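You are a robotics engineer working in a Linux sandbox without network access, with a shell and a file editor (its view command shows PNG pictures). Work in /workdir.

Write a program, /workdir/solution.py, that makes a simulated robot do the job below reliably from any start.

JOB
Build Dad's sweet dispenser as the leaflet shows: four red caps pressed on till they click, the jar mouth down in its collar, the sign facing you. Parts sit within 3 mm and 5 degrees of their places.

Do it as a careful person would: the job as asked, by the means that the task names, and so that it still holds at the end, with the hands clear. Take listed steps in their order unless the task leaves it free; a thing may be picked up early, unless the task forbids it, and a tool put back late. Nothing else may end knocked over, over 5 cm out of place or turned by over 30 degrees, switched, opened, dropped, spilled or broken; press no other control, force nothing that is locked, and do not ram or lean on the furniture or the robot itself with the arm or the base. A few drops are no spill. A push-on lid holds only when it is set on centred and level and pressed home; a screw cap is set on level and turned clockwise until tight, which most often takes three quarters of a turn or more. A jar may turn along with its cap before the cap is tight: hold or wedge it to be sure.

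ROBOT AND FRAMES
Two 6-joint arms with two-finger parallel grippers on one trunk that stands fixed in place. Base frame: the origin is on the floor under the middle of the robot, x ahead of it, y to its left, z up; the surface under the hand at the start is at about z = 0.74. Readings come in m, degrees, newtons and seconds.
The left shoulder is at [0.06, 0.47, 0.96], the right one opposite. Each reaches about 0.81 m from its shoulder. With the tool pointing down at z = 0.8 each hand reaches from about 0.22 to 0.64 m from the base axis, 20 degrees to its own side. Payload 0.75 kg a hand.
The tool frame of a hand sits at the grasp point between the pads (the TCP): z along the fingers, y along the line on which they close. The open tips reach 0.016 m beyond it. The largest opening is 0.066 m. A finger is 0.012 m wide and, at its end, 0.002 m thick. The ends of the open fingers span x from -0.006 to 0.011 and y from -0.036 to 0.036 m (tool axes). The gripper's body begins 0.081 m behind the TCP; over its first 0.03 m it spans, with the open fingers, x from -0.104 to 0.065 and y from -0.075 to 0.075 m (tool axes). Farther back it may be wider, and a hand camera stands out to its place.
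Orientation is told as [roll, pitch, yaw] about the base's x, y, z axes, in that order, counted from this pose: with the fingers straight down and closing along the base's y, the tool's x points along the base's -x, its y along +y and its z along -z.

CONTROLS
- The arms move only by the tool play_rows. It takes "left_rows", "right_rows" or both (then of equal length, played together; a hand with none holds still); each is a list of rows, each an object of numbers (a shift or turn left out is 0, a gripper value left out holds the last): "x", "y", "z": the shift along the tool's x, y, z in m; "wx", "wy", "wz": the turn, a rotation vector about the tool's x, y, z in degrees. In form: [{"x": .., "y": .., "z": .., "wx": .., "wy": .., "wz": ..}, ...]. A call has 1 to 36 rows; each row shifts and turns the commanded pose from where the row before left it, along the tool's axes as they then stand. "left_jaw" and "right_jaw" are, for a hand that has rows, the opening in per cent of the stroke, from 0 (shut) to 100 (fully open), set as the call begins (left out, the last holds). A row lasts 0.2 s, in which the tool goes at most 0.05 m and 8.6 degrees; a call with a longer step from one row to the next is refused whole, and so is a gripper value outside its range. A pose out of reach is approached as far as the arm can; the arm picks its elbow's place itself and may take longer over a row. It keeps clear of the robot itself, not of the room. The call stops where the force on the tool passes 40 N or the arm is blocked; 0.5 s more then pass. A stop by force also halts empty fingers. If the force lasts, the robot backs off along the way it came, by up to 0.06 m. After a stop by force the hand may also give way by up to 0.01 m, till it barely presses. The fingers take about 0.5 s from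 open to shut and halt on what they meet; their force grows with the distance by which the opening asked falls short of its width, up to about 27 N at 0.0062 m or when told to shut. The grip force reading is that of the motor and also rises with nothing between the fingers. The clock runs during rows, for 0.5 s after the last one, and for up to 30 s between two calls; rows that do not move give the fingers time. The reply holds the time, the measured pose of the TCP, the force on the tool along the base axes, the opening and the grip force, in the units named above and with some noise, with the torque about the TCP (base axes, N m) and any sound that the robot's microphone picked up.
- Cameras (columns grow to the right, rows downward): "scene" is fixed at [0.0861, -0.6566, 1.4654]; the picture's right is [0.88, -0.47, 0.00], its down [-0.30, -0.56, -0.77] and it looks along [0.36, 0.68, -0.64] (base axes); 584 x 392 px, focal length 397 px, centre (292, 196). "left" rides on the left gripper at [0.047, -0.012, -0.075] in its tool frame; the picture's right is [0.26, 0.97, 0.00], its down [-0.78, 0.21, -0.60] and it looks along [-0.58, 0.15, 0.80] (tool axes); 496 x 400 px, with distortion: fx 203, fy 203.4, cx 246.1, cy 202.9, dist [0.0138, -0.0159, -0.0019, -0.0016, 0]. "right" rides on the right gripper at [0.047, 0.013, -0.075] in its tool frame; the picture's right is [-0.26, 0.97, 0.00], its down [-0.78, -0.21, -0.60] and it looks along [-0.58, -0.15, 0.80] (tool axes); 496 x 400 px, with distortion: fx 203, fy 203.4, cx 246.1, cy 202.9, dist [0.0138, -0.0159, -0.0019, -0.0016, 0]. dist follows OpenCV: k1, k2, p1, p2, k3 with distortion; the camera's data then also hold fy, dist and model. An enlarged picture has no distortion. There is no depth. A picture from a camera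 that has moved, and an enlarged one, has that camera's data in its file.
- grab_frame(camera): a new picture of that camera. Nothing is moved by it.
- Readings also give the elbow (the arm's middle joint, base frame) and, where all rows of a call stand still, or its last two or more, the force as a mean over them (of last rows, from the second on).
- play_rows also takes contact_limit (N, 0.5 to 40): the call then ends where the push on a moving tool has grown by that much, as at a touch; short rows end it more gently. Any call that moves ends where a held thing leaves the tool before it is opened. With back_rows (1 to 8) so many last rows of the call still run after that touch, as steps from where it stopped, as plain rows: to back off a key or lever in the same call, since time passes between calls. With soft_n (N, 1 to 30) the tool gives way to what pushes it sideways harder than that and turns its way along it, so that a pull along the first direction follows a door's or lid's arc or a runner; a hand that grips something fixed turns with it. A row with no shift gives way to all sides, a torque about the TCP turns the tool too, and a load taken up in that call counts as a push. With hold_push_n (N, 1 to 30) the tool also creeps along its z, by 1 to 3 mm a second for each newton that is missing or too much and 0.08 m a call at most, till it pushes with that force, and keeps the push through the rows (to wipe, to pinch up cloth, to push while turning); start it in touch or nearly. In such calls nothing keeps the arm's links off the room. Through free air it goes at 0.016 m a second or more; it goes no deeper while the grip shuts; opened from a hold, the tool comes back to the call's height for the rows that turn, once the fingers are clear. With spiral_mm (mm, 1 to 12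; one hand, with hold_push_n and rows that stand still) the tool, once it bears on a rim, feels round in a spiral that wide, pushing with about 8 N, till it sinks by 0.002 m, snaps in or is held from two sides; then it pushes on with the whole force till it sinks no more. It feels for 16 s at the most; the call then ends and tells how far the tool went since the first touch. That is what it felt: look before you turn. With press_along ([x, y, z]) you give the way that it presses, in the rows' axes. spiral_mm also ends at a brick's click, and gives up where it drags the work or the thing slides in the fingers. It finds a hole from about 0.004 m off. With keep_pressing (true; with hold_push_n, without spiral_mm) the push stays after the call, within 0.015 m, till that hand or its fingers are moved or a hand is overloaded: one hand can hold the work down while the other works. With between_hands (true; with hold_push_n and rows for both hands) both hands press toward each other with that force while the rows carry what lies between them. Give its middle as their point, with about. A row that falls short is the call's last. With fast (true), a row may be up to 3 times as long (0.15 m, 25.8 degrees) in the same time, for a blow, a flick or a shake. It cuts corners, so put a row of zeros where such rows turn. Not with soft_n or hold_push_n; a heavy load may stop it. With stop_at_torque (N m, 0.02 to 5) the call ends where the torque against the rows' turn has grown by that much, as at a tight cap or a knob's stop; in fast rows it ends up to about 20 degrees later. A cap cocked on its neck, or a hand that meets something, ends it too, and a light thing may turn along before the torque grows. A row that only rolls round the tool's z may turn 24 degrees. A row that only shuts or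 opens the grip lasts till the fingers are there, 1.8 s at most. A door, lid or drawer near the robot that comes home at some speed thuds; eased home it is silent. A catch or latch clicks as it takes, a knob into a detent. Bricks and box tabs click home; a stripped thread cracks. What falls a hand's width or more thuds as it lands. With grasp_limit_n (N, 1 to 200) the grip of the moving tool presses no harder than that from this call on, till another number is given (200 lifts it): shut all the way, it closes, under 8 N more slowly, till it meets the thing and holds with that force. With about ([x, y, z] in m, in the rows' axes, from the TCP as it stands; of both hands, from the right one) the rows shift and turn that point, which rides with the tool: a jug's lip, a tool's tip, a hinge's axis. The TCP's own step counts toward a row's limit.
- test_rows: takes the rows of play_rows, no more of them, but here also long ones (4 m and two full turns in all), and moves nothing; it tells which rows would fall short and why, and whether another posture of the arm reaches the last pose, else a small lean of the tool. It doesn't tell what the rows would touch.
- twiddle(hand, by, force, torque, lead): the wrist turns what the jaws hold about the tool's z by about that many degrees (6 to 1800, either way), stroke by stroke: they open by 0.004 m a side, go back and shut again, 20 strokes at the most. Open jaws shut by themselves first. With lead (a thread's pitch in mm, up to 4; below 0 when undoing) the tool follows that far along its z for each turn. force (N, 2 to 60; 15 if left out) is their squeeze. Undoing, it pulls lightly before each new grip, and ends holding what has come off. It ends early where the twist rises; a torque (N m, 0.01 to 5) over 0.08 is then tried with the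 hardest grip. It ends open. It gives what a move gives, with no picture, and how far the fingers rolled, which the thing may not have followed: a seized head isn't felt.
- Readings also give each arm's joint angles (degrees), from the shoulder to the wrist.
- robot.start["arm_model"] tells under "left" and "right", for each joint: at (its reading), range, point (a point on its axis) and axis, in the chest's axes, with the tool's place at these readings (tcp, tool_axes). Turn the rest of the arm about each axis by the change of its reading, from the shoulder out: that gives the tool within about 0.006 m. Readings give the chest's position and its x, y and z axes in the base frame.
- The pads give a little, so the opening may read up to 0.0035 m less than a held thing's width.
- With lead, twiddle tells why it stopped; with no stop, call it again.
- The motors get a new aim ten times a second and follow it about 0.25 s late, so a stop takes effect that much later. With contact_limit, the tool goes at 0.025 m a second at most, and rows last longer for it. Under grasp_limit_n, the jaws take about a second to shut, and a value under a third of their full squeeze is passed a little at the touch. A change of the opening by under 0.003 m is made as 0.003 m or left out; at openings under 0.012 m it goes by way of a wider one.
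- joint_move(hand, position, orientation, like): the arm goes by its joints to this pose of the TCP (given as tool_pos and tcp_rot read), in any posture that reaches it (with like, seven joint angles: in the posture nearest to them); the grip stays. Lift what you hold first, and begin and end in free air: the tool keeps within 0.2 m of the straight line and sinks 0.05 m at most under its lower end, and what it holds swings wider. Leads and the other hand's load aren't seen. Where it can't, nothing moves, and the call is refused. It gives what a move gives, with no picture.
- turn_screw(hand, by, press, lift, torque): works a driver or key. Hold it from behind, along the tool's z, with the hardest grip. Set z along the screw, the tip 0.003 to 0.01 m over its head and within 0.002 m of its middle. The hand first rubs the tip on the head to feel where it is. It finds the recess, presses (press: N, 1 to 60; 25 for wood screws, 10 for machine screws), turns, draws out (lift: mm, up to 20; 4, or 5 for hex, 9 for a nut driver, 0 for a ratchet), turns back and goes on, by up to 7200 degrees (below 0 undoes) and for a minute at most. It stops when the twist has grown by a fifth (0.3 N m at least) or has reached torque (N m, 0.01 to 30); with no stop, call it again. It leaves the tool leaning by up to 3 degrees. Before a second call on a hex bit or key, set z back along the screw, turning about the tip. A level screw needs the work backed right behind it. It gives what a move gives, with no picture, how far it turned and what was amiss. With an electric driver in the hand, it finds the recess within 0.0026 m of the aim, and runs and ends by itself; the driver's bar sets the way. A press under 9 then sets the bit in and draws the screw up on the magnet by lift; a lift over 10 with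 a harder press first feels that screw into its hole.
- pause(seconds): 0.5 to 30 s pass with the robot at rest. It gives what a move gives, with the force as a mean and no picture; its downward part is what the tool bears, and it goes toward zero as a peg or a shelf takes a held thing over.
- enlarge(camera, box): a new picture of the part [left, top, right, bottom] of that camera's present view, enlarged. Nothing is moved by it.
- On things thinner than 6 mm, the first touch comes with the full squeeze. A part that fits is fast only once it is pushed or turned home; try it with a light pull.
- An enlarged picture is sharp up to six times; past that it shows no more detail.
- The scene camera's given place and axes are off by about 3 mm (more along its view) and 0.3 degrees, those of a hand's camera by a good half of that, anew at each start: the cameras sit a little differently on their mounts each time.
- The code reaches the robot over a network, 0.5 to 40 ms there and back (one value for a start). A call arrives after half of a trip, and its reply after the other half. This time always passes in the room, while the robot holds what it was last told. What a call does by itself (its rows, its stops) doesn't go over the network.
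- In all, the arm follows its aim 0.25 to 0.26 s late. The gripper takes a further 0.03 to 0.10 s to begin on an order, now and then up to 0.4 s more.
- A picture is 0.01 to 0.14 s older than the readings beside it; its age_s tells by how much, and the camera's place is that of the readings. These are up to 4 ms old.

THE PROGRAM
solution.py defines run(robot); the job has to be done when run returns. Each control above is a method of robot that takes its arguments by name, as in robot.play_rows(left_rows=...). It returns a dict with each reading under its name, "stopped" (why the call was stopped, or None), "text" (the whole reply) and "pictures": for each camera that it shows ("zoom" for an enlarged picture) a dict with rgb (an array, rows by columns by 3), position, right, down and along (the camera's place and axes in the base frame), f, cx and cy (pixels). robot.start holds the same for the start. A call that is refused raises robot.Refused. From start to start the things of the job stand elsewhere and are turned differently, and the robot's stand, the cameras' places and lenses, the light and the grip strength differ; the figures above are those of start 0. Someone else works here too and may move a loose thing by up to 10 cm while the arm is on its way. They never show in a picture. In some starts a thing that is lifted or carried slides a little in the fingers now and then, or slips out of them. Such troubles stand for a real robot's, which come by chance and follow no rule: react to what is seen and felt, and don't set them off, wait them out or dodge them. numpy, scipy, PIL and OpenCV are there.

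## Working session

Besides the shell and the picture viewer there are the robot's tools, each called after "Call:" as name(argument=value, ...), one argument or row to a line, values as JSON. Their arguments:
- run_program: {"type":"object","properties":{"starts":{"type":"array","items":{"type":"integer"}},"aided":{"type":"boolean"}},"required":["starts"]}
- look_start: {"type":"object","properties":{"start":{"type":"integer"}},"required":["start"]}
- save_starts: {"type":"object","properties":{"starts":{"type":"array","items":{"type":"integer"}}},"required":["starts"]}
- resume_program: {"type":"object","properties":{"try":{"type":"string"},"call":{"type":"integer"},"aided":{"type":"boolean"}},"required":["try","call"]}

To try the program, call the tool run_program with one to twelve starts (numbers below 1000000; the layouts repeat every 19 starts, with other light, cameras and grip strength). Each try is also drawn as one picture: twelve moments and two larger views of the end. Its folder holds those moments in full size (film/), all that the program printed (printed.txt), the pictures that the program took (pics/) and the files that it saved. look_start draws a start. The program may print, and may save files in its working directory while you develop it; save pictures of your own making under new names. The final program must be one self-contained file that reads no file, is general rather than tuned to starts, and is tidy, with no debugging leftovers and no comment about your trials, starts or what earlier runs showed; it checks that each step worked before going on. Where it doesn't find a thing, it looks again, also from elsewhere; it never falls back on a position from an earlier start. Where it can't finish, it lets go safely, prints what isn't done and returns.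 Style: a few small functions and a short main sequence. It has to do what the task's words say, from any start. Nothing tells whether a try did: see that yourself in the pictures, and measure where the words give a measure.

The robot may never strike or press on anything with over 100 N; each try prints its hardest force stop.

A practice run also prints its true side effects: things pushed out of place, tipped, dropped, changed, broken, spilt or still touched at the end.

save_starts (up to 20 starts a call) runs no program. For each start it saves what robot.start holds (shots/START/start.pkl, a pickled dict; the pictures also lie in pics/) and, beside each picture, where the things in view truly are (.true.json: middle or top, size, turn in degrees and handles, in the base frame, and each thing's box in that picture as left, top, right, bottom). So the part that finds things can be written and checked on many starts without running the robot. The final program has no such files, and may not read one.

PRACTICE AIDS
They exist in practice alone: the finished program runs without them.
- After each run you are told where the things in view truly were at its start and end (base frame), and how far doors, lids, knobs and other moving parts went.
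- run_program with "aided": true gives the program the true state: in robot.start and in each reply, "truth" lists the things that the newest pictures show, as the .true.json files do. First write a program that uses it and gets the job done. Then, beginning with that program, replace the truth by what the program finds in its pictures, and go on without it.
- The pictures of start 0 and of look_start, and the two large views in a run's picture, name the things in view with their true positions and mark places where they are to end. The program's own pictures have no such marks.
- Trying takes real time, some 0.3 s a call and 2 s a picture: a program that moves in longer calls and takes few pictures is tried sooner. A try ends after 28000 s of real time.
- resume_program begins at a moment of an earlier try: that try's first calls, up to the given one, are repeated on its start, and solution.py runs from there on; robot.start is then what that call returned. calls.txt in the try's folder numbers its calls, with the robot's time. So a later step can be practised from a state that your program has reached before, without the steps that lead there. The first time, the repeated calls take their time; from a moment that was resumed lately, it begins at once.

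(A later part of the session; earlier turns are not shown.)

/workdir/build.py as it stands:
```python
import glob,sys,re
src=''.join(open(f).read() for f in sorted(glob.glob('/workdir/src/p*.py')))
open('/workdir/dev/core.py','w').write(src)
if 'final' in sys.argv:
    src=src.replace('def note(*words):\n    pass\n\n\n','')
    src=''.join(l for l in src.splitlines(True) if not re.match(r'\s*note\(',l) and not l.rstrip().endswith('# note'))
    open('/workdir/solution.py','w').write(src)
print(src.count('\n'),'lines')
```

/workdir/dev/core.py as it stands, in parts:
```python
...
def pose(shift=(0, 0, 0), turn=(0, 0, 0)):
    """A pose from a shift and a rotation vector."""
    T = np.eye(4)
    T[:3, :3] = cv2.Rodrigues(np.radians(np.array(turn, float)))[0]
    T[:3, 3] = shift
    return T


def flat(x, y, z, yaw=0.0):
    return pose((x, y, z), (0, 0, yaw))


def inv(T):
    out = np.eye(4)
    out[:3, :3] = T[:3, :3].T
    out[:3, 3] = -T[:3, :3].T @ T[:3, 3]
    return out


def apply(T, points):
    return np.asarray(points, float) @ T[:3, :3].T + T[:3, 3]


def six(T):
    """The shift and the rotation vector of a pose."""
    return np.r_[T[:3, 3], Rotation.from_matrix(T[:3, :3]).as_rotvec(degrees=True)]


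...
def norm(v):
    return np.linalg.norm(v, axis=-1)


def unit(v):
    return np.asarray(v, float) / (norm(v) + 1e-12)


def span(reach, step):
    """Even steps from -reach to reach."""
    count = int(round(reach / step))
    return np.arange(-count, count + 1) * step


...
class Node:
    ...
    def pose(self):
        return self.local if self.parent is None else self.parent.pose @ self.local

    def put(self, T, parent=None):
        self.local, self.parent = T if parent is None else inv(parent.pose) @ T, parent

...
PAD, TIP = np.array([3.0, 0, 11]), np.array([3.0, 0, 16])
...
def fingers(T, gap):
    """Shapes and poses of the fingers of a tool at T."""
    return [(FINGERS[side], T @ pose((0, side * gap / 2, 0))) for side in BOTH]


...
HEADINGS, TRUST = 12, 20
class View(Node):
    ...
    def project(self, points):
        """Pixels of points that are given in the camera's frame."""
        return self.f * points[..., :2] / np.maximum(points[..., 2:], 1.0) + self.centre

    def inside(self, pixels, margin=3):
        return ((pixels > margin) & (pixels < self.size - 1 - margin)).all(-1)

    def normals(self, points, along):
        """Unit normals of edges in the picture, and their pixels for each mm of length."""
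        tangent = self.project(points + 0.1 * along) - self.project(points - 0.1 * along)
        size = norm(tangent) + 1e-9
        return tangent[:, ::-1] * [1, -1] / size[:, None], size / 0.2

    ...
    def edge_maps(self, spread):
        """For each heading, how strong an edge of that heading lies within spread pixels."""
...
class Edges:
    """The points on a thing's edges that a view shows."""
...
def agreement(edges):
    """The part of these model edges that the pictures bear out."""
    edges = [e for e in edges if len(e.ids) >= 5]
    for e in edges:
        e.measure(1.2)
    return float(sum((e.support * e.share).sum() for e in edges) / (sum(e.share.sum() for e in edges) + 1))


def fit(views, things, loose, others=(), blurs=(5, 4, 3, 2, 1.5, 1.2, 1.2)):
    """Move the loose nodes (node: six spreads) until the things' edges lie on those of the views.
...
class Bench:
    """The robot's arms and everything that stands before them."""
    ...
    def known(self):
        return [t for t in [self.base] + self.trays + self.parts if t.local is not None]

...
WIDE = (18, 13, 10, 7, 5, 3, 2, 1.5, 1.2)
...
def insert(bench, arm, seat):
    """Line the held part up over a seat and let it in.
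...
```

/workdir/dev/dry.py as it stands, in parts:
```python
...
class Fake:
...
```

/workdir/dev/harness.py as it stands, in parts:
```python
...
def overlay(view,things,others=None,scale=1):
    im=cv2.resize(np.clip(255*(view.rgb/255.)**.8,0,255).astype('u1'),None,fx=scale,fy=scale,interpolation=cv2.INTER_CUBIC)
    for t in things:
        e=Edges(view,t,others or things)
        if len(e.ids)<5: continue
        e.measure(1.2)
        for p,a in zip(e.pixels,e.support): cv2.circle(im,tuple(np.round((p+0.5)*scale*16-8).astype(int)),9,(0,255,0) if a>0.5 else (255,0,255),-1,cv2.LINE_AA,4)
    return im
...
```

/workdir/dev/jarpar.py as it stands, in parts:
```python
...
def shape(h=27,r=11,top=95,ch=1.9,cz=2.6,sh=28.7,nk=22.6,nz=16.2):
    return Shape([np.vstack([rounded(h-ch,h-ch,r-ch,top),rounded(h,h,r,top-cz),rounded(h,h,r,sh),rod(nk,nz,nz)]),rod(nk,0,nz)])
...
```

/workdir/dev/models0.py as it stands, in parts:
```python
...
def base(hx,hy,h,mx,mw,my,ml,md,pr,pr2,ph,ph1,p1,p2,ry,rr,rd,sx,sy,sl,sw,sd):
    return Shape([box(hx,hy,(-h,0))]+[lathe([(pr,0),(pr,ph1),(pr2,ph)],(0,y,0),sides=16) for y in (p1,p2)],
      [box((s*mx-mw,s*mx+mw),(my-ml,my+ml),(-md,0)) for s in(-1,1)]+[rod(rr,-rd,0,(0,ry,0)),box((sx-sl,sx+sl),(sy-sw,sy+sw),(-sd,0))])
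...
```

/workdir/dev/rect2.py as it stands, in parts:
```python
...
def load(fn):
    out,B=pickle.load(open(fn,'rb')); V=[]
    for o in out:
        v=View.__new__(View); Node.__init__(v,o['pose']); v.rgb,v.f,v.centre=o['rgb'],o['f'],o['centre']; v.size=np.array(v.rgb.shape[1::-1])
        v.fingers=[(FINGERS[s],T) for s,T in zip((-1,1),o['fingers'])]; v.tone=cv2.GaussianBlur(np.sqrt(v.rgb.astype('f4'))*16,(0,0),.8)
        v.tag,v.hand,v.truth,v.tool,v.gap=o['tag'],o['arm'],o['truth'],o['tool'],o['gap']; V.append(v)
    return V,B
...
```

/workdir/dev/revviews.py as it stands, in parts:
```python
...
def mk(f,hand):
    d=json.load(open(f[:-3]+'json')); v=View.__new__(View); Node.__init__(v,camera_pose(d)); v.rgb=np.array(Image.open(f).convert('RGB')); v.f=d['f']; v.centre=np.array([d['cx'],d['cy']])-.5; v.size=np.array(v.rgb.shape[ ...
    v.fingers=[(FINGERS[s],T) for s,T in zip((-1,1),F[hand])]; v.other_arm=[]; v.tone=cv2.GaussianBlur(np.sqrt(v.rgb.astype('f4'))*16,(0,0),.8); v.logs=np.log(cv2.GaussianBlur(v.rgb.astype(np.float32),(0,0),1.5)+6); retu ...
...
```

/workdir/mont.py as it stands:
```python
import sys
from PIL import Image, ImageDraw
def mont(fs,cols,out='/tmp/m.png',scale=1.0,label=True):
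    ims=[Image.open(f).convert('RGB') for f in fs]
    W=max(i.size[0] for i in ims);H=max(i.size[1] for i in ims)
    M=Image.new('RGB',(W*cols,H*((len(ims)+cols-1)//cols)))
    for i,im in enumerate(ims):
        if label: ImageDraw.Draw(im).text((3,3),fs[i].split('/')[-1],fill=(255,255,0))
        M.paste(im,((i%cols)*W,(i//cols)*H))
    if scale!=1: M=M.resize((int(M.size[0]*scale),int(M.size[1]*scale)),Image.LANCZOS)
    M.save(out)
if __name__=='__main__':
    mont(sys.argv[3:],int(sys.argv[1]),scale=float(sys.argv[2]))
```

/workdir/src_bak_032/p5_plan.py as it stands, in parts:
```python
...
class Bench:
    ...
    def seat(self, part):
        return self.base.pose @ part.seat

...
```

```bash
cd /workdir && cat dev/revviews.py | head -60; cat dev/rewatch.py | head -60; cat dev/full.py; cat src/p5_plan.py | sed -n 1,200p
```

```text
from rewatch import *
import json,sys
from PIL import Image
src=open('/tmp/m47.py').read(); exec(src[:src.index('S=dict')])
F={}
for f in sorted(glob.glob('/workdir/runs/044_start104/v/*.pkl'))[-4:]:
    o=pickle.load(open(f,'rb')); F[o['arm']]=o['fingers']
def built(s):
    b=Bench(Fake(1)); x,y,_,a=D[s]['base']; b.base.put(flat(x,y,770,a))
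    for p in b.parts: p.put(b.base.pose@p.seat,b.base)
    return b
def mk(f,hand):
    d=json.load(open(f[:-3]+'json')); v=View.__new__(View); Node.__init__(v,camera_pose(d)); v.rgb=np.array(Image.open(f).convert('RGB')); v.f=d['f']; v.centre=np.array([d['cx'],d['cy']])-.5; v.size=np.array(v.rgb.shape[1::-1])
    v.fingers=[(FINGERS[s],T) for s,T in zip((-1,1),F[hand])]; v.other_arm=[]; v.tone=cv2.GaussianBlur(np.sqrt(v.rgb.astype('f4'))*16,(0,0),.8); v.logs=np.log(cv2.GaussianBlur(v.rgb.astype(np.float32),(0,0),1.5)+6); return v
def files(s): return sorted(glob.glob('/workdir/runs/047_start%d/pics/*zoom.png'%s),key=lambda f:int(f.split('/')[-1].split('_')[0]))[-4:]
if __name__=='__main__':
  for s in map(int,sys.argv[1:]):
    b=built(s); things=[t for t in b.known() if not t.kind.clear]; out=[]
    for f,hand in zip(files(s),('left','left','right','right')):
        v=mk(f,hand); T0=v.pose; maps=v.edge_maps(3); E=[Edges(v,t,b.known()) for t in things]
        P=np.vstack([apply(e.thing.pose,e.thing.shape.points[e.ids]) for e in E]); A=np.vstack([e.thing.shape.along[e.ids]@e.thing.pose[:3,:3].T for e in E]); W=np.concatenate([e.thing.shape.length[e.ids] for e in E])
        Pc=apply(inv(T0),P); nrm,sc=v.normals(Pc,A@T0[:3,:3]); h=np.round(np.arctan2(nrm[:,1],nrm[:,0])*HEADINGS/np.pi).astype(int)%HEADINGS; c=[]
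        for r in itertools.product(span(9,.75),span(9,.75),span(7.5,2.5)):
            px=v.project(Pc@pose(turn=r)[:3,:3]); ok=v.inside(px); u,w=px[ok].round().astype(int).T
            c.append(((maps[h[ok],w,u]*(W*sc)[ok]).sum(),r))
        res=[]
        for _,r in sorted(c,reverse=True)[:3]:
            v.local=T0@pose(turn=r); fit([v],things,{v:(15,15,15,4,4,4)},b.known(),WIDE[2:]); res.append((fit([v],things,{v:(8,8,8,2,2,2)},b.known()),v.local))
        sc,T=max(res,key=lambda r:r[0]); out.append(T); print(s,hand,'%.2f'%sc,end=' | ',flush=True)
    print(); pickle.dump(out,open('/tmp/rev%d.pkl'%s,'wb'))
from lv import *
from dry import Fake
def scene(v,which='prior'):
    b=Bench(Fake(1)); P=getattr(v,which)
    b.base.put(P['base'])
    for t in b.trays: t.put(P[t.name])
    for p in b.parts:
        if p.name in P:
            T=P[p.name]; p.put(T)
            if any(norm(six(inv(s.pose)@T))<2 for s in b.seats(p)) and p.name!=v.load: p.put(T,b.base)
    return b
def replay(run,pairs,hold0=None):
    C=None
    for n in pairs:
        V=[lv(glob.glob('/workdir/runs/%s*/v/%03d.pkl'%(run,k))[0]) for k in (n,n+1)]
        b=scene(V[0]); a=[x for x in b.arms if x.name==V[0].hand][0]; part=[p for p in b.parts if p.name==V[0].load][0]
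        a.local=V[0].tool; a.load=part; a.hold.local=pose(PAD)
        if C is None: C=inv(a.pose)@part.pose; C=hold0(C) if hold0 else C
        part.put(a.pose@C,a.hold)
        if n!=pairs[0] and carry: a.hold.local=H
        it=iter(V); a.picture=a.other.picture=lambda *x,**k:next(it); a.other.watching=True
        seat=min(b.seats(part),key=lambda s:norm(six(inv(s.pose)@part.pose)[3:])); out=[]
        core.note=lambda *x:out.append(x)
        watch(b,a,seat); H=a.hold.local
        print(n,[x[1] for x in out if 'in hand' in x[0]][0],six(inv(pose(PAD))@H),'at',six(inv(seat.pose)@part.pose))
def planar(C):
    y=C[1,:3]; k=np.argmax(abs(y)); want=np.sign(y[k])*Y; have=C[:3,k]; ax=np.degrees(np.cross(have,want)); return pose(PAD,ax)@pose(-PAD)@C
if __name__=='__main__':
  for carry,sp in ((0,(3,1,3,1,3,1)),(0,(3,.5,3,.12,3,.12)),(1,(3,.5,3,.12,3,.12)),(1,(1.5,.3,1.5,.08,1.5,.08))):
    core.IN_HAND=sp; print(carry,sp); replay('034',[249,252,263,268,284,299,308],planar)
import sys; sys.path.insert(0,'/workdir/dev')
from harness import *
RESUME=None
def run(robot):
    R=Rec(robot); b=load_state(R,*RESUME) if RESUME else Bench(R); install_hooks(R,b); keep=core.Bench,core.persist
    def persist(bench,step,*parts):
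        if RESUME and (step in(calibrate,survey) or step is bring_base and len(b.riding(b.base))>1): return
        todo=not parts or parts[0] in b.loose(); keep[1](bench,step,*parts)
        if todo and step is not calibrate: save_state({survey:'survey',bring_base:'base',review:'review'}.get(step) or parts[0].name.replace(' ','_'))
    core.Bench,core.persist=lambda r:b,persist
    try: core.run(R); log('LOOSE '+str([p.name for p in b.loose()]) if b.loose() else 'DONE')
    except Exception: log(traceback.format_exc()); print(traceback.format_exc()[-120:])
    core.Bench,core.persist=keep; CUR['flush']()

# ------------------------------------------------------------------------------------ getting about

ROOMY = 18.0


class Bench:
    """The robot's arms and everything that stands before them."""

    def __init__(self, robot):
        self.arms = [Arm(robot, "left"), Arm(robot, "right")]
        self.arms[0].other, self.arms[1].other = self.arms[::-1]
        self.base, self.parts = Thing("base", BASE), leaflet_parts()
        self.trays = [Thing("woodwork tray", WOODWORK_TRAY), Thing("fittings tray", FITTINGS_TRAY)]

    def tray_of(self, part):
        return self.trays[part.kind not in WOODWORK]

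    def known(self):
        return [t for t in [self.base] + self.trays + self.parts if t.local is not None]

    def riding(self, root):
        """The base or a tray, and the parts that sit in it."""
        return [t for t in self.known() if root in t.chain()]

    def loose(self):
        """The parts that are not yet in the dispenser."""
        return [part for part in self.parts if part.parent is not self.base]

    def standing(self, but=()):
        """Shapes and poses of the things that no hand holds."""
        return [(t.shape, t.pose) for t in self.known() if t not in but and all(t is not a.load for a in self.arms)]

    def floor(self, points):
        """The height of the surface under each point."""
        heights = np.full(len(points), TABLE)
        for thing, half, top in [(t, (146, 141), TRAY_FLOOR) for t in self.trays] + [(self.base, (100, 85), BASE_THICK)]:
            if thing.local is not None:
                heights[(np.abs(apply(inv(thing.pose), points)[:, :2]) < half).all(1)] = TABLE + top
        return heights

    def upright(self, part):
        """The pose in which a part would stand right under where it is."""
        height = self.floor(part.pose[None, :3, 3])[0] - part.shape.corners[:, 2].min()
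        return flat(*part.pose[:2, 3], height, yaw_of(part.pose))

    def seats(self, part):
        """A part's place in the dispenser, in each turn that will do."""
        kind = part.kind
        return [Seat(part.seat @ pose(turn=Z * twin), self.base, kind.depth, HOSTS.get(kind, BASE)) for twin in kind.twins]

    def slots(self, part):
        """The places in a tray's rack that fit a part."""
        tray, yaws = self.tray_of(part), (0, 180) if part.kind is BOARD else (0,)
        return [Seat(flat(*slot, yaw), tray, RACK_DEPTH, tray.kind) for slot in RACK_SLOTS.get(part.kind, []) for yaw in yaws]

    def settle(self, thing):
        """Count a part as being in a slot or in its seat if it stands there; a cap is only home once it has clicked."""
        seats = self.seats(thing) if thing in self.parts and thing.kind is not CAP else []
        for seat, reach in [(slot, 7) for slot in self.slots(thing)] + [(seat, 3) for seat in seats]:
            off = six(inv(seat.pose) @ thing.pose)
            if norm(off[:3]) < reach and norm(off[3:]) < 8:
                thing.put(seat.pose, seat.parent)

    def level_base(self):
        """Forget the slight tilt and height by which close looks make up for the errors of one posture."""
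        self.base.put(flat(*self.base.pose[:2, 3], TABLE + BASE_THICK, yaw_of(self.base.pose)))


def clearance(moving, standing, enough=30.0):
    """The least distance between two lists of (shape, pose), and of the first from the table."""
    least = min([enough] + [apply(A, a.corners)[:, 2].min() - TABLE for a, A in moving])
    for (a, A), (b, B) in itertools.product(moving, standing):
        if least > 0 and norm(apply(A, a.middle) - apply(B, b.middle)) - a.radius - b.radius < least:
            T = inv(A) @ B
            for one, points in ((a, apply(T, b.points)), (b, apply(inv(T), a.points))):
                points = points[norm(points - one.middle) < one.radius + least]
                least = min(least, one.distance(points).min()) if len(points) else least
    return least


def swept(arm, joints):
    """The arm's body and its load at these joint angles."""
    load = [(arm.load.shape, arm.tool_at(joints) @ arm.carried)] if arm.load else []
    return arm.body(joints, arm.gap) + load


def path_is_clear(arm, path, standing, margin):
    for a, b in zip(path, path[1:]):
        count = int(np.abs(b - a) @ [10, 10, 8, 4, 4, 2] / 30) + 1
        if any(clearance(swept(arm, a + (b - a) * k / count), standing, margin) < margin for k in range(1, count + 1)):
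            return False
    return True


def obstacles(bench, arm):
    return bench.standing() + swept(arm.other, arm.other.joints)


def way_out(bench, arm, T):
    """The pose, on a straight line from a tight place, at which the arm and its load have room."""
    standing = obstacles(bench, arm)
    sides = [pose(turn=Z * yaw)[:3, :3] @ unit(Z + 0.5 * X) for yaw in range(0, 360, 45)]
    best = (clearance(swept(arm, arm.solve(T)), standing, ROOMY), T)
    ways, least = [Z, -T[:3, 2]] + sides, 0.8 * best[0] - 0.3
    if best[0] < 0.5:
        ways, least = ways[:1 if arm.load else 2], -np.inf
    ways = [(0.0, way) for way in ways]
    for distance in range(8, 150, 8):
        if best[0] >= ROOMY:
            break
        poses = [(total, way, pose(distance * way) @ T) for total, way in ways]
        tried = [(clearance(swept(arm, arm.solve(P)), standing, ROOMY), total, way, P) for total, way, P in poses if arm.room(P) > 1]
        tried = sorted((t for t in tried if t[0] > least), key=lambda t: -t[0] - t[1])[:3]
        ways = [(total + room, way) for room, total, way, _ in tried]
        best = max([best] + [(room, P) for room, _, _, P in tried], key=lambda b: b[0])
    return best[1]


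def travel(bench, arm, T):
    """Go to a roomy tool pose by the lowest way that keeps clear of everything, if need be drawn back at both ends."""
    ends, standing = [way_out(bench, arm, arm.pose), T], obstacles(bench, arm)
    start, end = [arm.solve(E) for E in ends]
    margin = max(min(clearance(swept(arm, q), standing, ROOMY) for q in (start, end)) - 2, 2)
    for needed, back, height in itertools.product((margin, margin / 2), (0, 60, 120), (0, 30, 60, 100, 150, 200, 260)):
        outer = [backed(E, back) for E in ends]
        level = min(E[2, 3] for E in outer) + height
        vias = outer[:bool(back)] + [raised(E, level - E[2, 3]) for E in outer if level > E[2, 3]] + outer[1:1 + bool(back)]
        path = [start] + [np.clip(arm.solve(via), JOINT_LOW, JOINT_HIGH) for via in vias] + [end]
        if path_is_clear(arm, path, standing, needed):
            return arm.follow(path, 25 if arm.load else 40)
    raise Stuck("no clear way for the %s arm" % arm.name)


def go_to(bench, arm, T):
    """Go to a tool pose, the last stretch in a straight line if it is a tight place."""
    outside = way_out(bench, arm, T)
    travel(bench, arm, outside)
    if outside is not T:
        arm.slide(T)


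def park(bench, arm):
    T = flat(270, 430 * arm.side, 1120) @ DOWN
    if norm(arm.pose[:3, 3] - T[:3, 3]) > 30:
        travel(bench, arm, T)


def lookout(arm, point, distance, lean, sideways, roll):
    """The tool pose whose camera sees a point past the fingers, leaning towards the shoulder and sideways."""
    away = point - arm.shoulder[:3, 3]
    T = flat(*point, np.degrees(np.arctan2(away[1], away[0]))) @ pose(turn=(sideways, -lean, 0)) @ DOWN
    return T @ pose((0, 0, -distance), Z * roll) @ pose(turn=Y * 16) @ pose(-arm.eye[:3, 3])


def go_and_see(bench, arm, point, distance, lean=15, sideways=0, roll=0):
    """Go to the lookout with the least added lean that the arm reaches; False if there is none."""
    for more in range(0, 45, 5):
        T = lookout(arm, np.asarray(point, float), distance, lean + more, sideways, roll)
        if arm.room(T) > 6 and clearance(arm.body(arm.solve(T), arm.gap), bench.standing()) > 25:
            travel(bench, arm, T)
            return True
    return False


# ------------------------------------------------------------------------------------ calibration

CALIBRATION_VIEWS = [(20, 0, 0), (10, 20, 70), (40, -10, 80), (15, -25, 10), (35, -20, -70), (5, 5, -85), (35, 25, -10)]


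def solve_errors(bench, sightings):
    """Find both arms' errors and the base's place from camera poses seen from the base; gives the misfits."""
    def misfit(values):
        base, rows = flat(*values[:2], TABLE + BASE_THICK, values[2]), []
        for arm, told_joints, seen in sightings:
            errors = values[3:].reshape(2, -1)[bench.arms.index(arm)]
            rows.append(six(inv(arm.camera_for(told_joints, errors)) @ base @ seen) / np.repeat([0.6, 0.13], 3))
        return np.r_[np.ravel(rows), values[3:] / np.tile(Arm.ERROR_SPREAD, 2)]

    guess = np.r_[bench.base.pose[:2, 3], yaw_of(bench.base.pose), bench.arms[0].errors, bench.arms[1].errors]
    values = least_squares(misfit, guess, loss="soft_l1", f_scale=2.0, max_nfev=25).x
    bench.base.put(flat(*values[:2], TABLE + BASE_THICK, values[2]))
    for arm, errors in zip(bench.arms, values[3:].reshape(2, -1)):
        arm.set_errors(errors)
    return np.abs(misfit(values)[:6 * len(sightings)]).reshape(-1, 6).max(1)


def spot_base(bench, arm):
    """Find the base from high up, before the arm's errors are known."""
    base, top = bench.base, TABLE + BASE_THICK
    for x, y, roll in ((490, -20, 0), (490, -20, 60), (490, -120, -50), (490, 80, 20)):
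        if go_and_see(bench, arm, (x, y, top), 400, 20, 0, roll):
            view = arm.picture(box(240, 240, 0) + (x, y, top), 1.0)
            turns = [flat(x, y, top, yaw) for yaw in range(0, 360, 6)]
            if best_fit(view, base, rank_poses(view, base, turns, grid(210, 6), 4, 8), (20, 20, 15, 4, 4, 5)) > 0.7:
                return solve_errors(bench, [(arm, view.told_joints, inv(base.pose) @ view.pose)])
            base.local = None
    raise Stuck("the base is not to be seen")
```

```bash
cd /workdir/runs/053_start138/pics && python3 ../../../mont.py 4 1 748_zoom.png 749_zoom.png 751_zoom.png 752_zoom.png 762_zoom.png 763_zoom.png 769_zoom.png 770_zoom.png 781_zoom.png 782_zoom.png 792_zoom.png 795_zoom.png; awk '$1+0>=776 && $1+0<=830' ../calls.txt | cut -c1-100 | tr '\n' ';'
```

```text
776 1539.2 s enlarge;777 1539.2 s enlarge;778 1540.7 s play_rows;779 1542.1 s play_rows;780 1543.4 s play_rows;781 1543.5 s enlarge;782 1543.5 s enlarge;783 1545.0 s play_rows;784 1546.3 s play_rows;785 1547.7 s play_rows;786 1549.0 s play_rows;787 1550.4 s play_rows;788 1551.7 s play_rows;789 1553.0 s play_rows;790 1554.4 s play_rows;791 1555.7 s play_rows;792 1557.0 s play_rows;793 1558.4 s play_rows;794 1559.7 s play_rows;795 1564.3 s play_rows;796 1568.8 s play_rows;797 1575.7 s play_rows;798 1582.7 s play_rows;799 1589.6 s play_rows;800 1589.6 s enlarge;801 1589.7 s enlarge;802 1591.2 s play_rows;803 1592.5 s play_rows;804 1596.2 s play_rows;805 1596.2 s enlarge;806 1596.3 s enlarge;807 1598.0 s play_rows;808 1598.0 s enlarge;809 1598.0 s enlarge;810 1599.6 s play_rows;811 1600.9 s play_rows;812 1602.2 s play_rows;813 1603.6 s play_rows;814 1604.9 s play_rows;815 1606.3 s play_rows;816 1607.6 s play_rows;817 1608.9 s play_rows;818 1610.3 s play_rows;819 1611.6 s play_rows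;820 1613.0 s play_rows;821 1614.3 s play_rows;822 1615.6 s play_rows;823 1617.0 s play_rows;824 1621.5 s play_rows;825 1627.3 s play_rows;826 1634.3 s play_rows;827 1641.2 s play_rows;828 1641.3 s enlarge;829 1641.3 s enlarge;830 1642.8 s play_rows;
```

View /tmp/m.png

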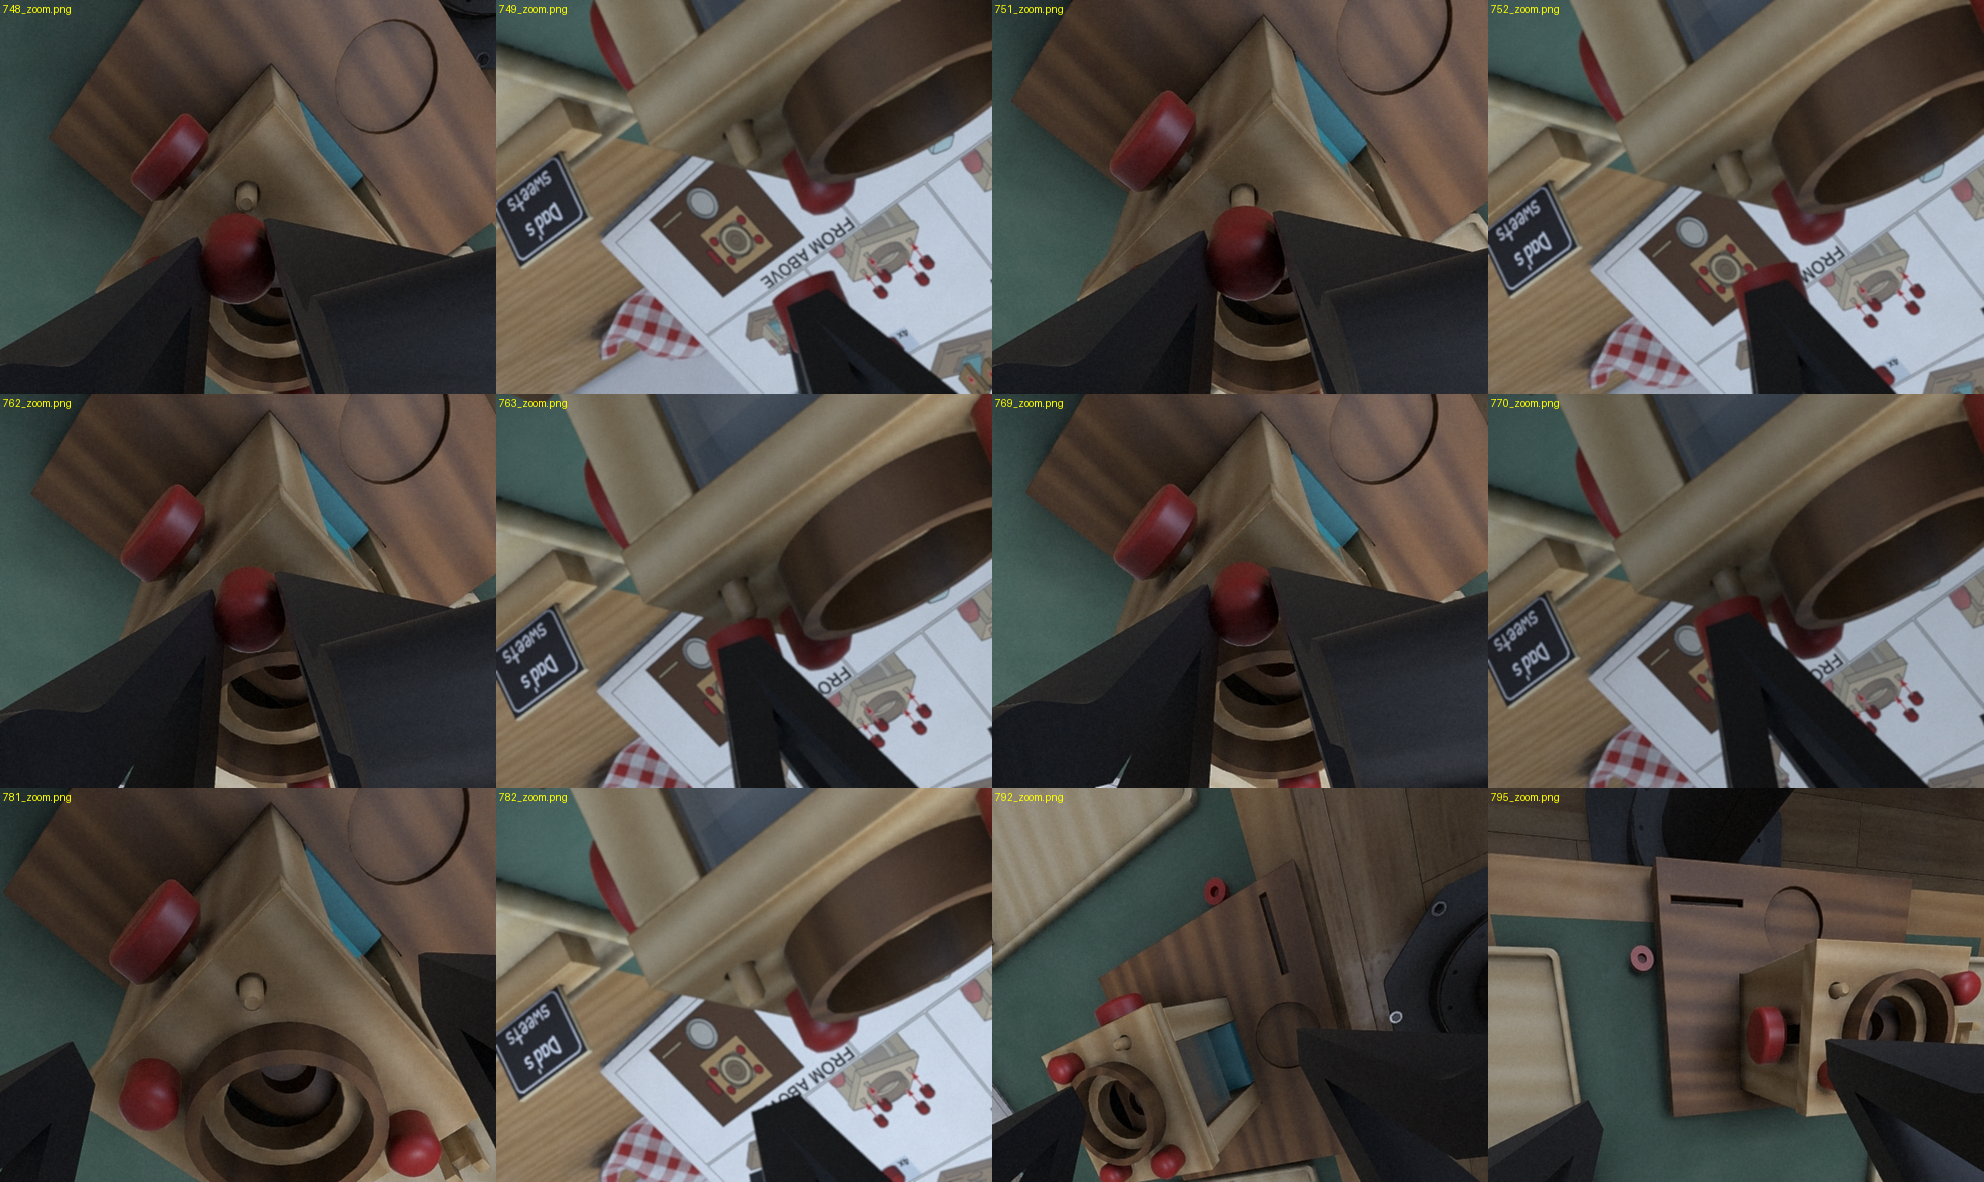

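```bash
cd /workdir && sed -n 200,389p src/p5_plan.py | grep -n "def align" -A14; grep -n "^NEARLY\|^AT_REST\|^WIDE" src/*.py; cat runs/053_start138/pics/770_zoom.json; grep -n enlarge runs/053_start138/calls.txt | awk -F: '{print $2}' | awk '$1>=640 && $1<=1000 {printf "%s ", $1}'; echo; ls runs/053_start138/pics | grep png | sort -n | awk -F_ '$1>=640 && $1<=1000 {printf "%s ", $1}'
```

```text
180:def align(bench, view, root, node, spreads):
181-    """Move a node until a view shows the base or a tray, with what sits in it, in place; False if it is not seen."""
182-    results = [(SURE, node.local)]
183-    for blurs in (WIDE[3:], WIDE):
184-        if max(score for score, _ in results) < 0.85:
185-            node.local = results[0][1]
186-            things = [t for t in bench.riding(root) if not t.kind.clear]
187-            results.append((fit([view], things, {node: spreads}, bench.known(), blurs), node.local))
188-    score, node.local = max(results, key=lambda result: result[0])
189-    note("  align", np.array([r[0] for r in results[1:]]) * 10, six(inv(results[0][1]) @ node.local))
190-    return score > SURE
src/p5_plan.py:241:NEARLY = (1.5, 1.5, 1, 0.3, 0.3, 1)
src/p5_plan.py:242:AT_REST = (2, 2, 1.5, 0.3, 0.3, 0.5)
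src/p5_plan.py:243:WIDE = (18, 13, 10, 7, 5, 3, 2, 1.5, 1.2)
{"position": [0.1588, -0.0366, 0.9606], "right": [0.4116, 0.7898, 0.4546], "down": [-0.1983, -0.4093, 0.8906], "along": [0.8895, -0.4568, -0.0119], "f": 1017.0, "cx": 288.7, "cy": 619.3, "age_s": 0.072}643 646 647 649 650 662 663 671 672 682 689 692 693 695 696 706 707 713 714 725 726 736 738 740 744 751 754 755 757 758 776 777 781 782 800 801 805 806 808 809 828 829 833 834 856 857 861 862 864 865 884 885 889 890 900 921 928 931 932 934 935 950 951 955 956 977 978 982 983 985 986 
640 648 652 653 655 656 670 671 680 681 690 697 700 701 703 704 717 718 726 727 737 744 748 749 751 752 762 763 769 770 781 782 792 795 797 801 808 811 812 814 815 834 835 839 840 858 859 863 864 866 867 887 888 892 893 915 916 920 921 924 925 944 945 949 950 960 982 989 992 993 995 996 
```

```bash
cd /workdir && python3 build.py >/dev/null; cat > dev/cap138.py <<'E'
from revviews import *
import core
R='/workdir/runs/053_start138/pics/%d_zoom.png'
b=Bench(Fake(1)); 
def setbase(T):
    b.base.put(T)
    for p in b.parts:
        p.local=None
        if p.name not in('cap 4','jar','dish','sign'): p.put(b.base.pose@p.seat,b.base)
def locate(v,T0,big=True):
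    things=[t for t in b.known() if not t.kind.clear]; v.local=T0; maps=v.edge_maps(4); E=[Edges(v,t,b.known()) for t in things]
    P=np.vstack([apply(e.thing.pose,e.thing.shape.points[e.ids]) for e in E]); A=np.vstack([e.thing.shape.along[e.ids]@e.thing.pose[:3,:3].T for e in E]); W=np.concatenate([e.thing.shape.length[e.ids] for e in E])
    Pc=apply(inv(T0),P); nrm,sc=v.normals(Pc,A@T0[:3,:3]); h=np.round(np.arctan2(nrm[:,1],nrm[:,0])*HEADINGS/np.pi).astype(int)%HEADINGS; c=[]
    for r in itertools.product(span(10,.6),span(10,.6),span(10,2.5)):
        px=v.project(Pc@pose(turn=r)[:3,:3]); ok=v.inside(px); u,w=px[ok].round().astype(int).T
        c.append(((maps[h[ok],w,u]*(W*sc)[ok]).sum(),r))
    res=[]
    for _,r in sorted(c,reverse=True)[:12]:
        v.local=T0@pose(turn=r); fit([v],things,{v:(20,20,20,5,5,5)},b.known(),WIDE); fit([v],things,{v:(20,20,20,5,5,5)},b.known(),WIDE[2:]); res.append((fit([v],things,{v:(8,8,8,2,2,2)},b.known()),v.local))
    sc,v.local=max(res,key=lambda r:r[0]); return sc
if __name__=='__main__':
    setbase(flat(365,15,770,-90))
    out={}
    for n,hand in ((748,'right'),(749,'left')):
        v=mk(R%n,hand); v.fingers=[]; T0=v.pose; print(n,T0[:3,3],locate(v,T0),v.pose[:3,3],six(inv(T0)@v.pose)); out[n]=v
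    cv2.imwrite('/tmp/o.png',np.hstack([overlay(v,b.known()) for v in out.values()])[...,::-1])
    pickle.dump({n:v.pose for n,v in out.items()},open('/tmp/c138.pkl','wb'))
E
cd dev && time python3 cap138.py
```

```text
748 [ 332.6 -167.4 1013.6] 0.2875111938685079 [ 346.92 -155.21 1020.04] [-1.49 18.69  6.61 -0.79  8.44  7.26]
749 [157.  -37.6 964. ] 0.2969147850614649 [160.21 -32.57 965.61] [ 6.04 -1.22  0.52 10.59  9.91 -4.71]
real	0m8.879s
user	0m8.629s
sys	0m0.205s
```

View /tmp/o.png

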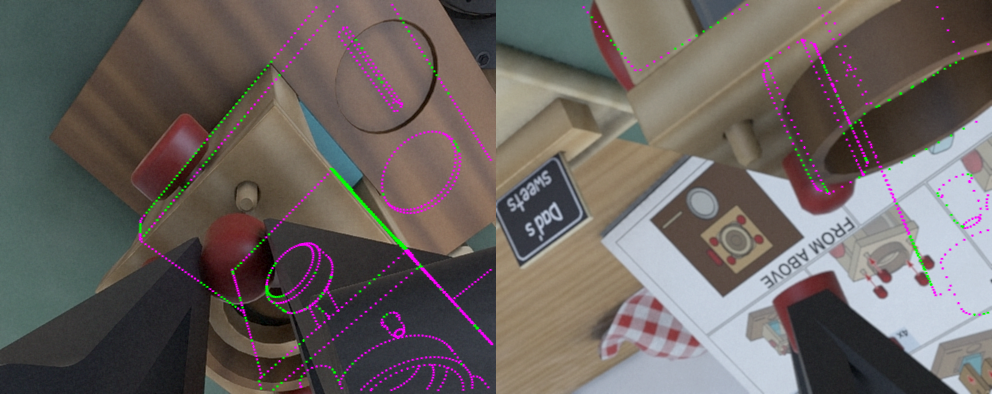

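```bash
cd /workdir/dev && cat > /tmp/c2.py <<'E'
import sys; sys.path.insert(0,'/workdir/dev')
from cap138 import *
# peg tip rays -> rough position
def ray(n,uv):
    v=mk(R%n,'right'); d=unit(np.r_[(np.array(uv)-v.centre)/v.f,1]); return v.pose[:3,3],v.pose[:3,:3]@d
o,d=ray(748,(248,203)); p=o+d*(890.5-o[2])/d[2]; print('peg',p)
setbase(flat(p[0]-5,p[1]+34,770,-90))
out={}
for n,hand in ((748,'right'),(749,'left'),(762,'right'),(763,'left'),(769,'right'),(770,'left')):
    v=mk(R%n,hand); v.fingers=[]; T0=v.pose; print(n,T0[:3,3],locate(v,T0),v.pose[:3,3],six(inv(T0)@v.pose)); out[n]=v
ims=[overlay(v,b.known()) for v in out.values()]
cv2.imwrite('/tmp/o.png',np.vstack([np.hstack(ims[0::2]),np.hstack(ims[1::2])])[...,::-1])
pickle.dump((b.base.pose,{n:v.pose for n,v in out.items()}),open('/tmp/c138.pkl','wb'))
E
python3 /tmp/c2.py
```

```text
peg [ 369.97 -135.26  890.5 ]
748 [ 332.6 -167.4 1013.6] 0.6585063876185782 [ 333.81 -167.52 1018.12] [-1.04  3.4  -3.05  1.34  0.78 -0.05]
749 [157.  -37.6 964. ] 0.659602595066936 [146.28 -39.7  969.41] [-3.68  7.81 -8.61 -4.87 -0.97 -4.3 ]
762 [ 326.3 -177.3  981.5] 0.6110412651224552 [ 327.96 -177.13  985.9 ] [-0.97  3.99 -2.31  1.48  0.76  0.04]
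763 [158.1 -36.8 961.5] 0.8557463667365187 [149.12 -47.35 963.22] [-11.27   7.62  -3.16  -4.61  -0.15  -2.02]
769 [ 326.6 -176.9  979.3] 0.6039292490053627 [ 328.29 -176.59  983.31] [-0.89  3.79 -1.96  1.52  0.72  0.07]
770 [158.8 -36.6 960.6] 0.8295568182187827 [149.82 -45.48 962.14] [-10.01   6.79  -3.95  -4.88  -0.38  -2.36]
```

View /tmp/o.png

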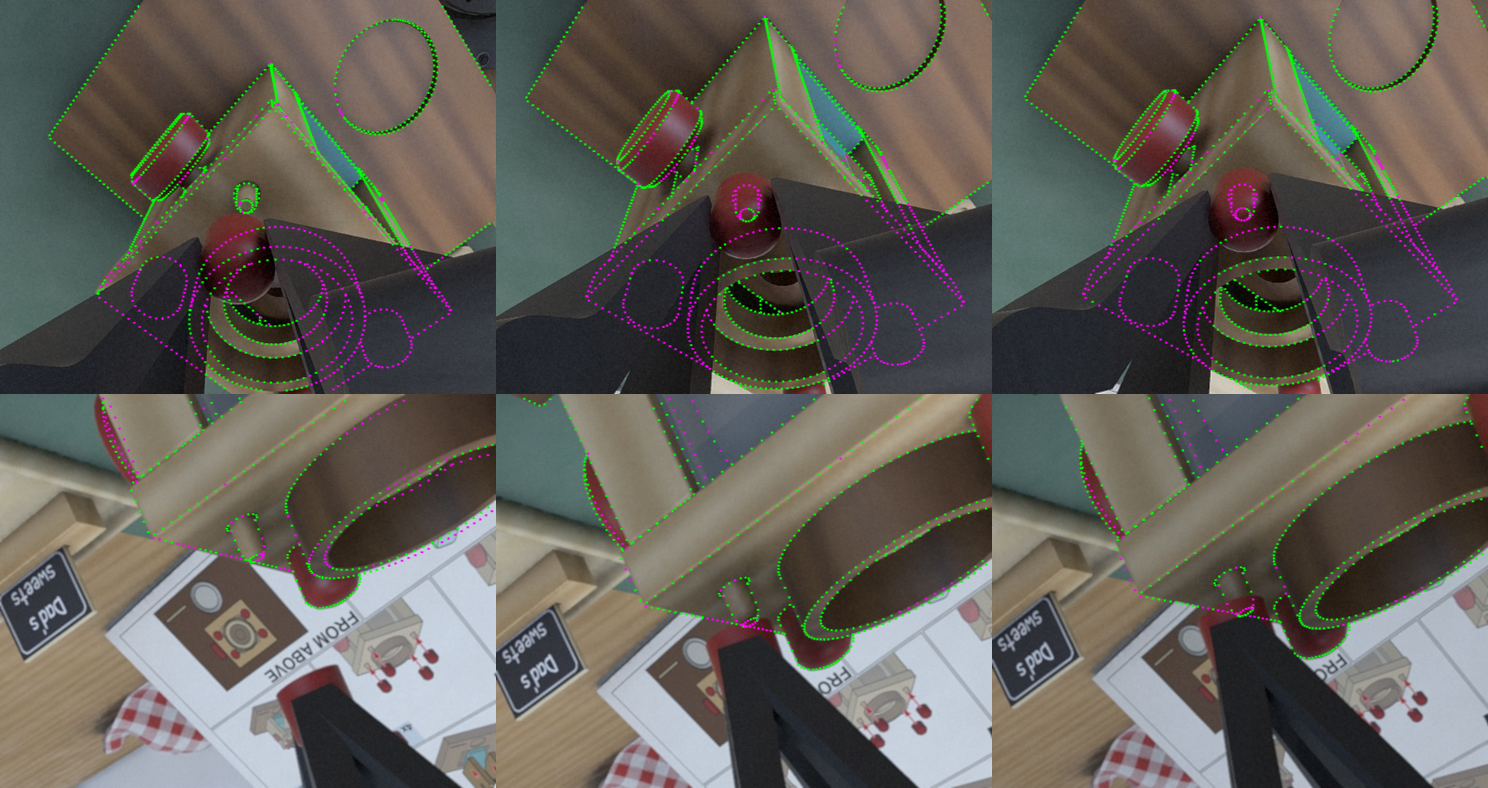

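```bash
cd /workdir/dev && cat > /tmp/c3.py <<'E'
import sys; sys.path.insert(0,'/workdir/dev')
from cap138 import *
B,P=pickle.load(open('/tmp/c138.pkl','rb')); setbase(B); arm=b.arms[1]; cap=[p for p in b.parts if p.name=='cap 4'][0]; seat=B@cap.seat
ims=[]
for n,h0 in ((748,28),(762,8),(769,6)):
    own,w=mk(R%n,'right'),mk(R%(n+1),'left'); own.local,w.local=P[n],P[n+1]
    tool=own.pose@inv(arm.mount); own.fingers=[(s,inv(own.pose)@T) for s,T in fingers(tool,14.5)]
    w.fingers=[]; w.other_arm=[(s,inv(w.pose)@T) for s,T in fingers(tool,14.5)]
    cap.local=None; things=[t for t in b.known() if not t.kind.clear]
    for v in (own,w): print('align',fit([v],things,{v:(8,8,8,2,2,2)},b.known()))
    tool=own.pose@inv(arm.mount); print('pad',apply(inv(seat)@tool,PAD),'z',(inv(seat)@tool)[:3,2])
    res=[]
    for h,x,y in itertools.product(np.arange(h0-6,h0+7,2),(-3,0,3),(-3,0,3)):
        cap.put(seat@pose((x,y,h))); s=fit([own,w],[cap],{cap:(4,4,4,5,5,.1)},b.known()); res.append((s,cap.pose))
    res.sort(key=lambda r:-r[0]); seen=[]
    for s,T in res:
        o=six(inv(seat)@T)
        if all(norm(o[:3]-q[:3])>1 for q in seen) and len(seen)<6: seen.append(o); cap.put(T); print(n,'%.2f'%s,o,[round(agreement([Edges(v,cap,b.known())]),2) for v in (own,w)],[len(Edges(v,cap,b.known()).ids) for v in (own,w)])
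    cap.put(res[0][1])
    row=[]
    for v in (own,w):
        im=overlay(v,[cap],b.known(),3); c=(v.project(apply(inv(v.pose),cap.middle))*3).astype(int); im=cv2.getRectSubPix(im,(480,480),(float(c[0]),float(c[1]))); row.append(im)
    ims.append(np.vstack(row))
cv2.imwrite('/tmp/o.png',np.hstack(ims)[...,::-1])
E
python3 /tmp/c3.py
```

```text
align 0.8920316594209963
align 0.6619840842180177
pad [ 0.68 -2.22 50.35] z [ 0.01  0.01 -1.  ]
748 0.84 [ 0.84  0.95 33.48 -2.68 -3.53  0.  ] [0.91, 0.69] [25, 21]
748 0.83 [ 0.75  1.79 32.1   2.82 -4.29  0.05] [0.94, 0.65] [25, 23]
748 0.69 [ 0.51  1.93 34.32  3.68 -2.38 -0.12] [0.67, 0.67] [25, 20]
748 0.67 [-0.19  2.77 29.37  3.41  2.64 -0.01] [0.78, 0.52] [25, 26]
748 0.60 [-2.17  2.74 30.6  -1.79  1.92  0.04] [0.66, 0.51] [25, 26]
748 0.60 [ 2.54  0.39 34.44  0.19 -1.03 -0.02] [0.58, 0.58] [26, 21]
align 0.8829416824134341
align 0.8565407492964411
pad [ 2.82 -5.2  22.56] z [-0.08  0.05 -1.  ]
762 0.87 [ 2.91 -2.64 10.19  2.16  4.12 -0.04] [0.82, 0.9] [24, 17]
762 0.72 [ 3.64 -0.62  9.79  3.66  2.95  0.04] [0.6, 0.88] [25, 16]
762 0.64 [ 1.63 -1.11  5.52  1.71 -0.39 -0.06] [0.96, 0.18] [26, 20]
762 0.62 [ 2.87  2.78  9.96 11.14  5.58  0.02] [0.54, 0.67] [22, 14]
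762 0.61 [ 1.12 -0.15  2.95  0.1  -6.52 -0.08] [0.92, 0.26] [26, 26]
762 0.59 [ 2.55  1.7   8.26 -2.29  4.13  0.07] [0.57, 0.57] [24, 17]
align 0.8840549521704979
align 0.830485763393883
pad [ 2.2  -5.44 19.92] z [-0.08  0.04 -1.  ]
769 0.92 [ 2.5  -2.79  7.79  3.12  3.81  0.  ] [0.88, 0.93] [25, 16]
769 0.72 [-2.8   1.14 -1.41  1.46  2.98 -0.06] [0.91, 0.48] [14, 14]
769 0.69 [ 2.45 -0.08 13.39 -2.4   2.9   0.  ] [0.69, 0.0] [21, 0]
769 0.68 [ 3.49  0.13  7.37  6.43  1.28 -0.02] [0.49, 0.92] [23, 16]
769 0.67 [ 1.19 -1.41  3.19  2.39 -0.21  0.03] [0.95, 0.26] [26, 20]
769 0.65 [ 1.19 -1.27  2.05 -1.55 -7.09 -0.03] [0.9, 0.32] [28, 24]
```

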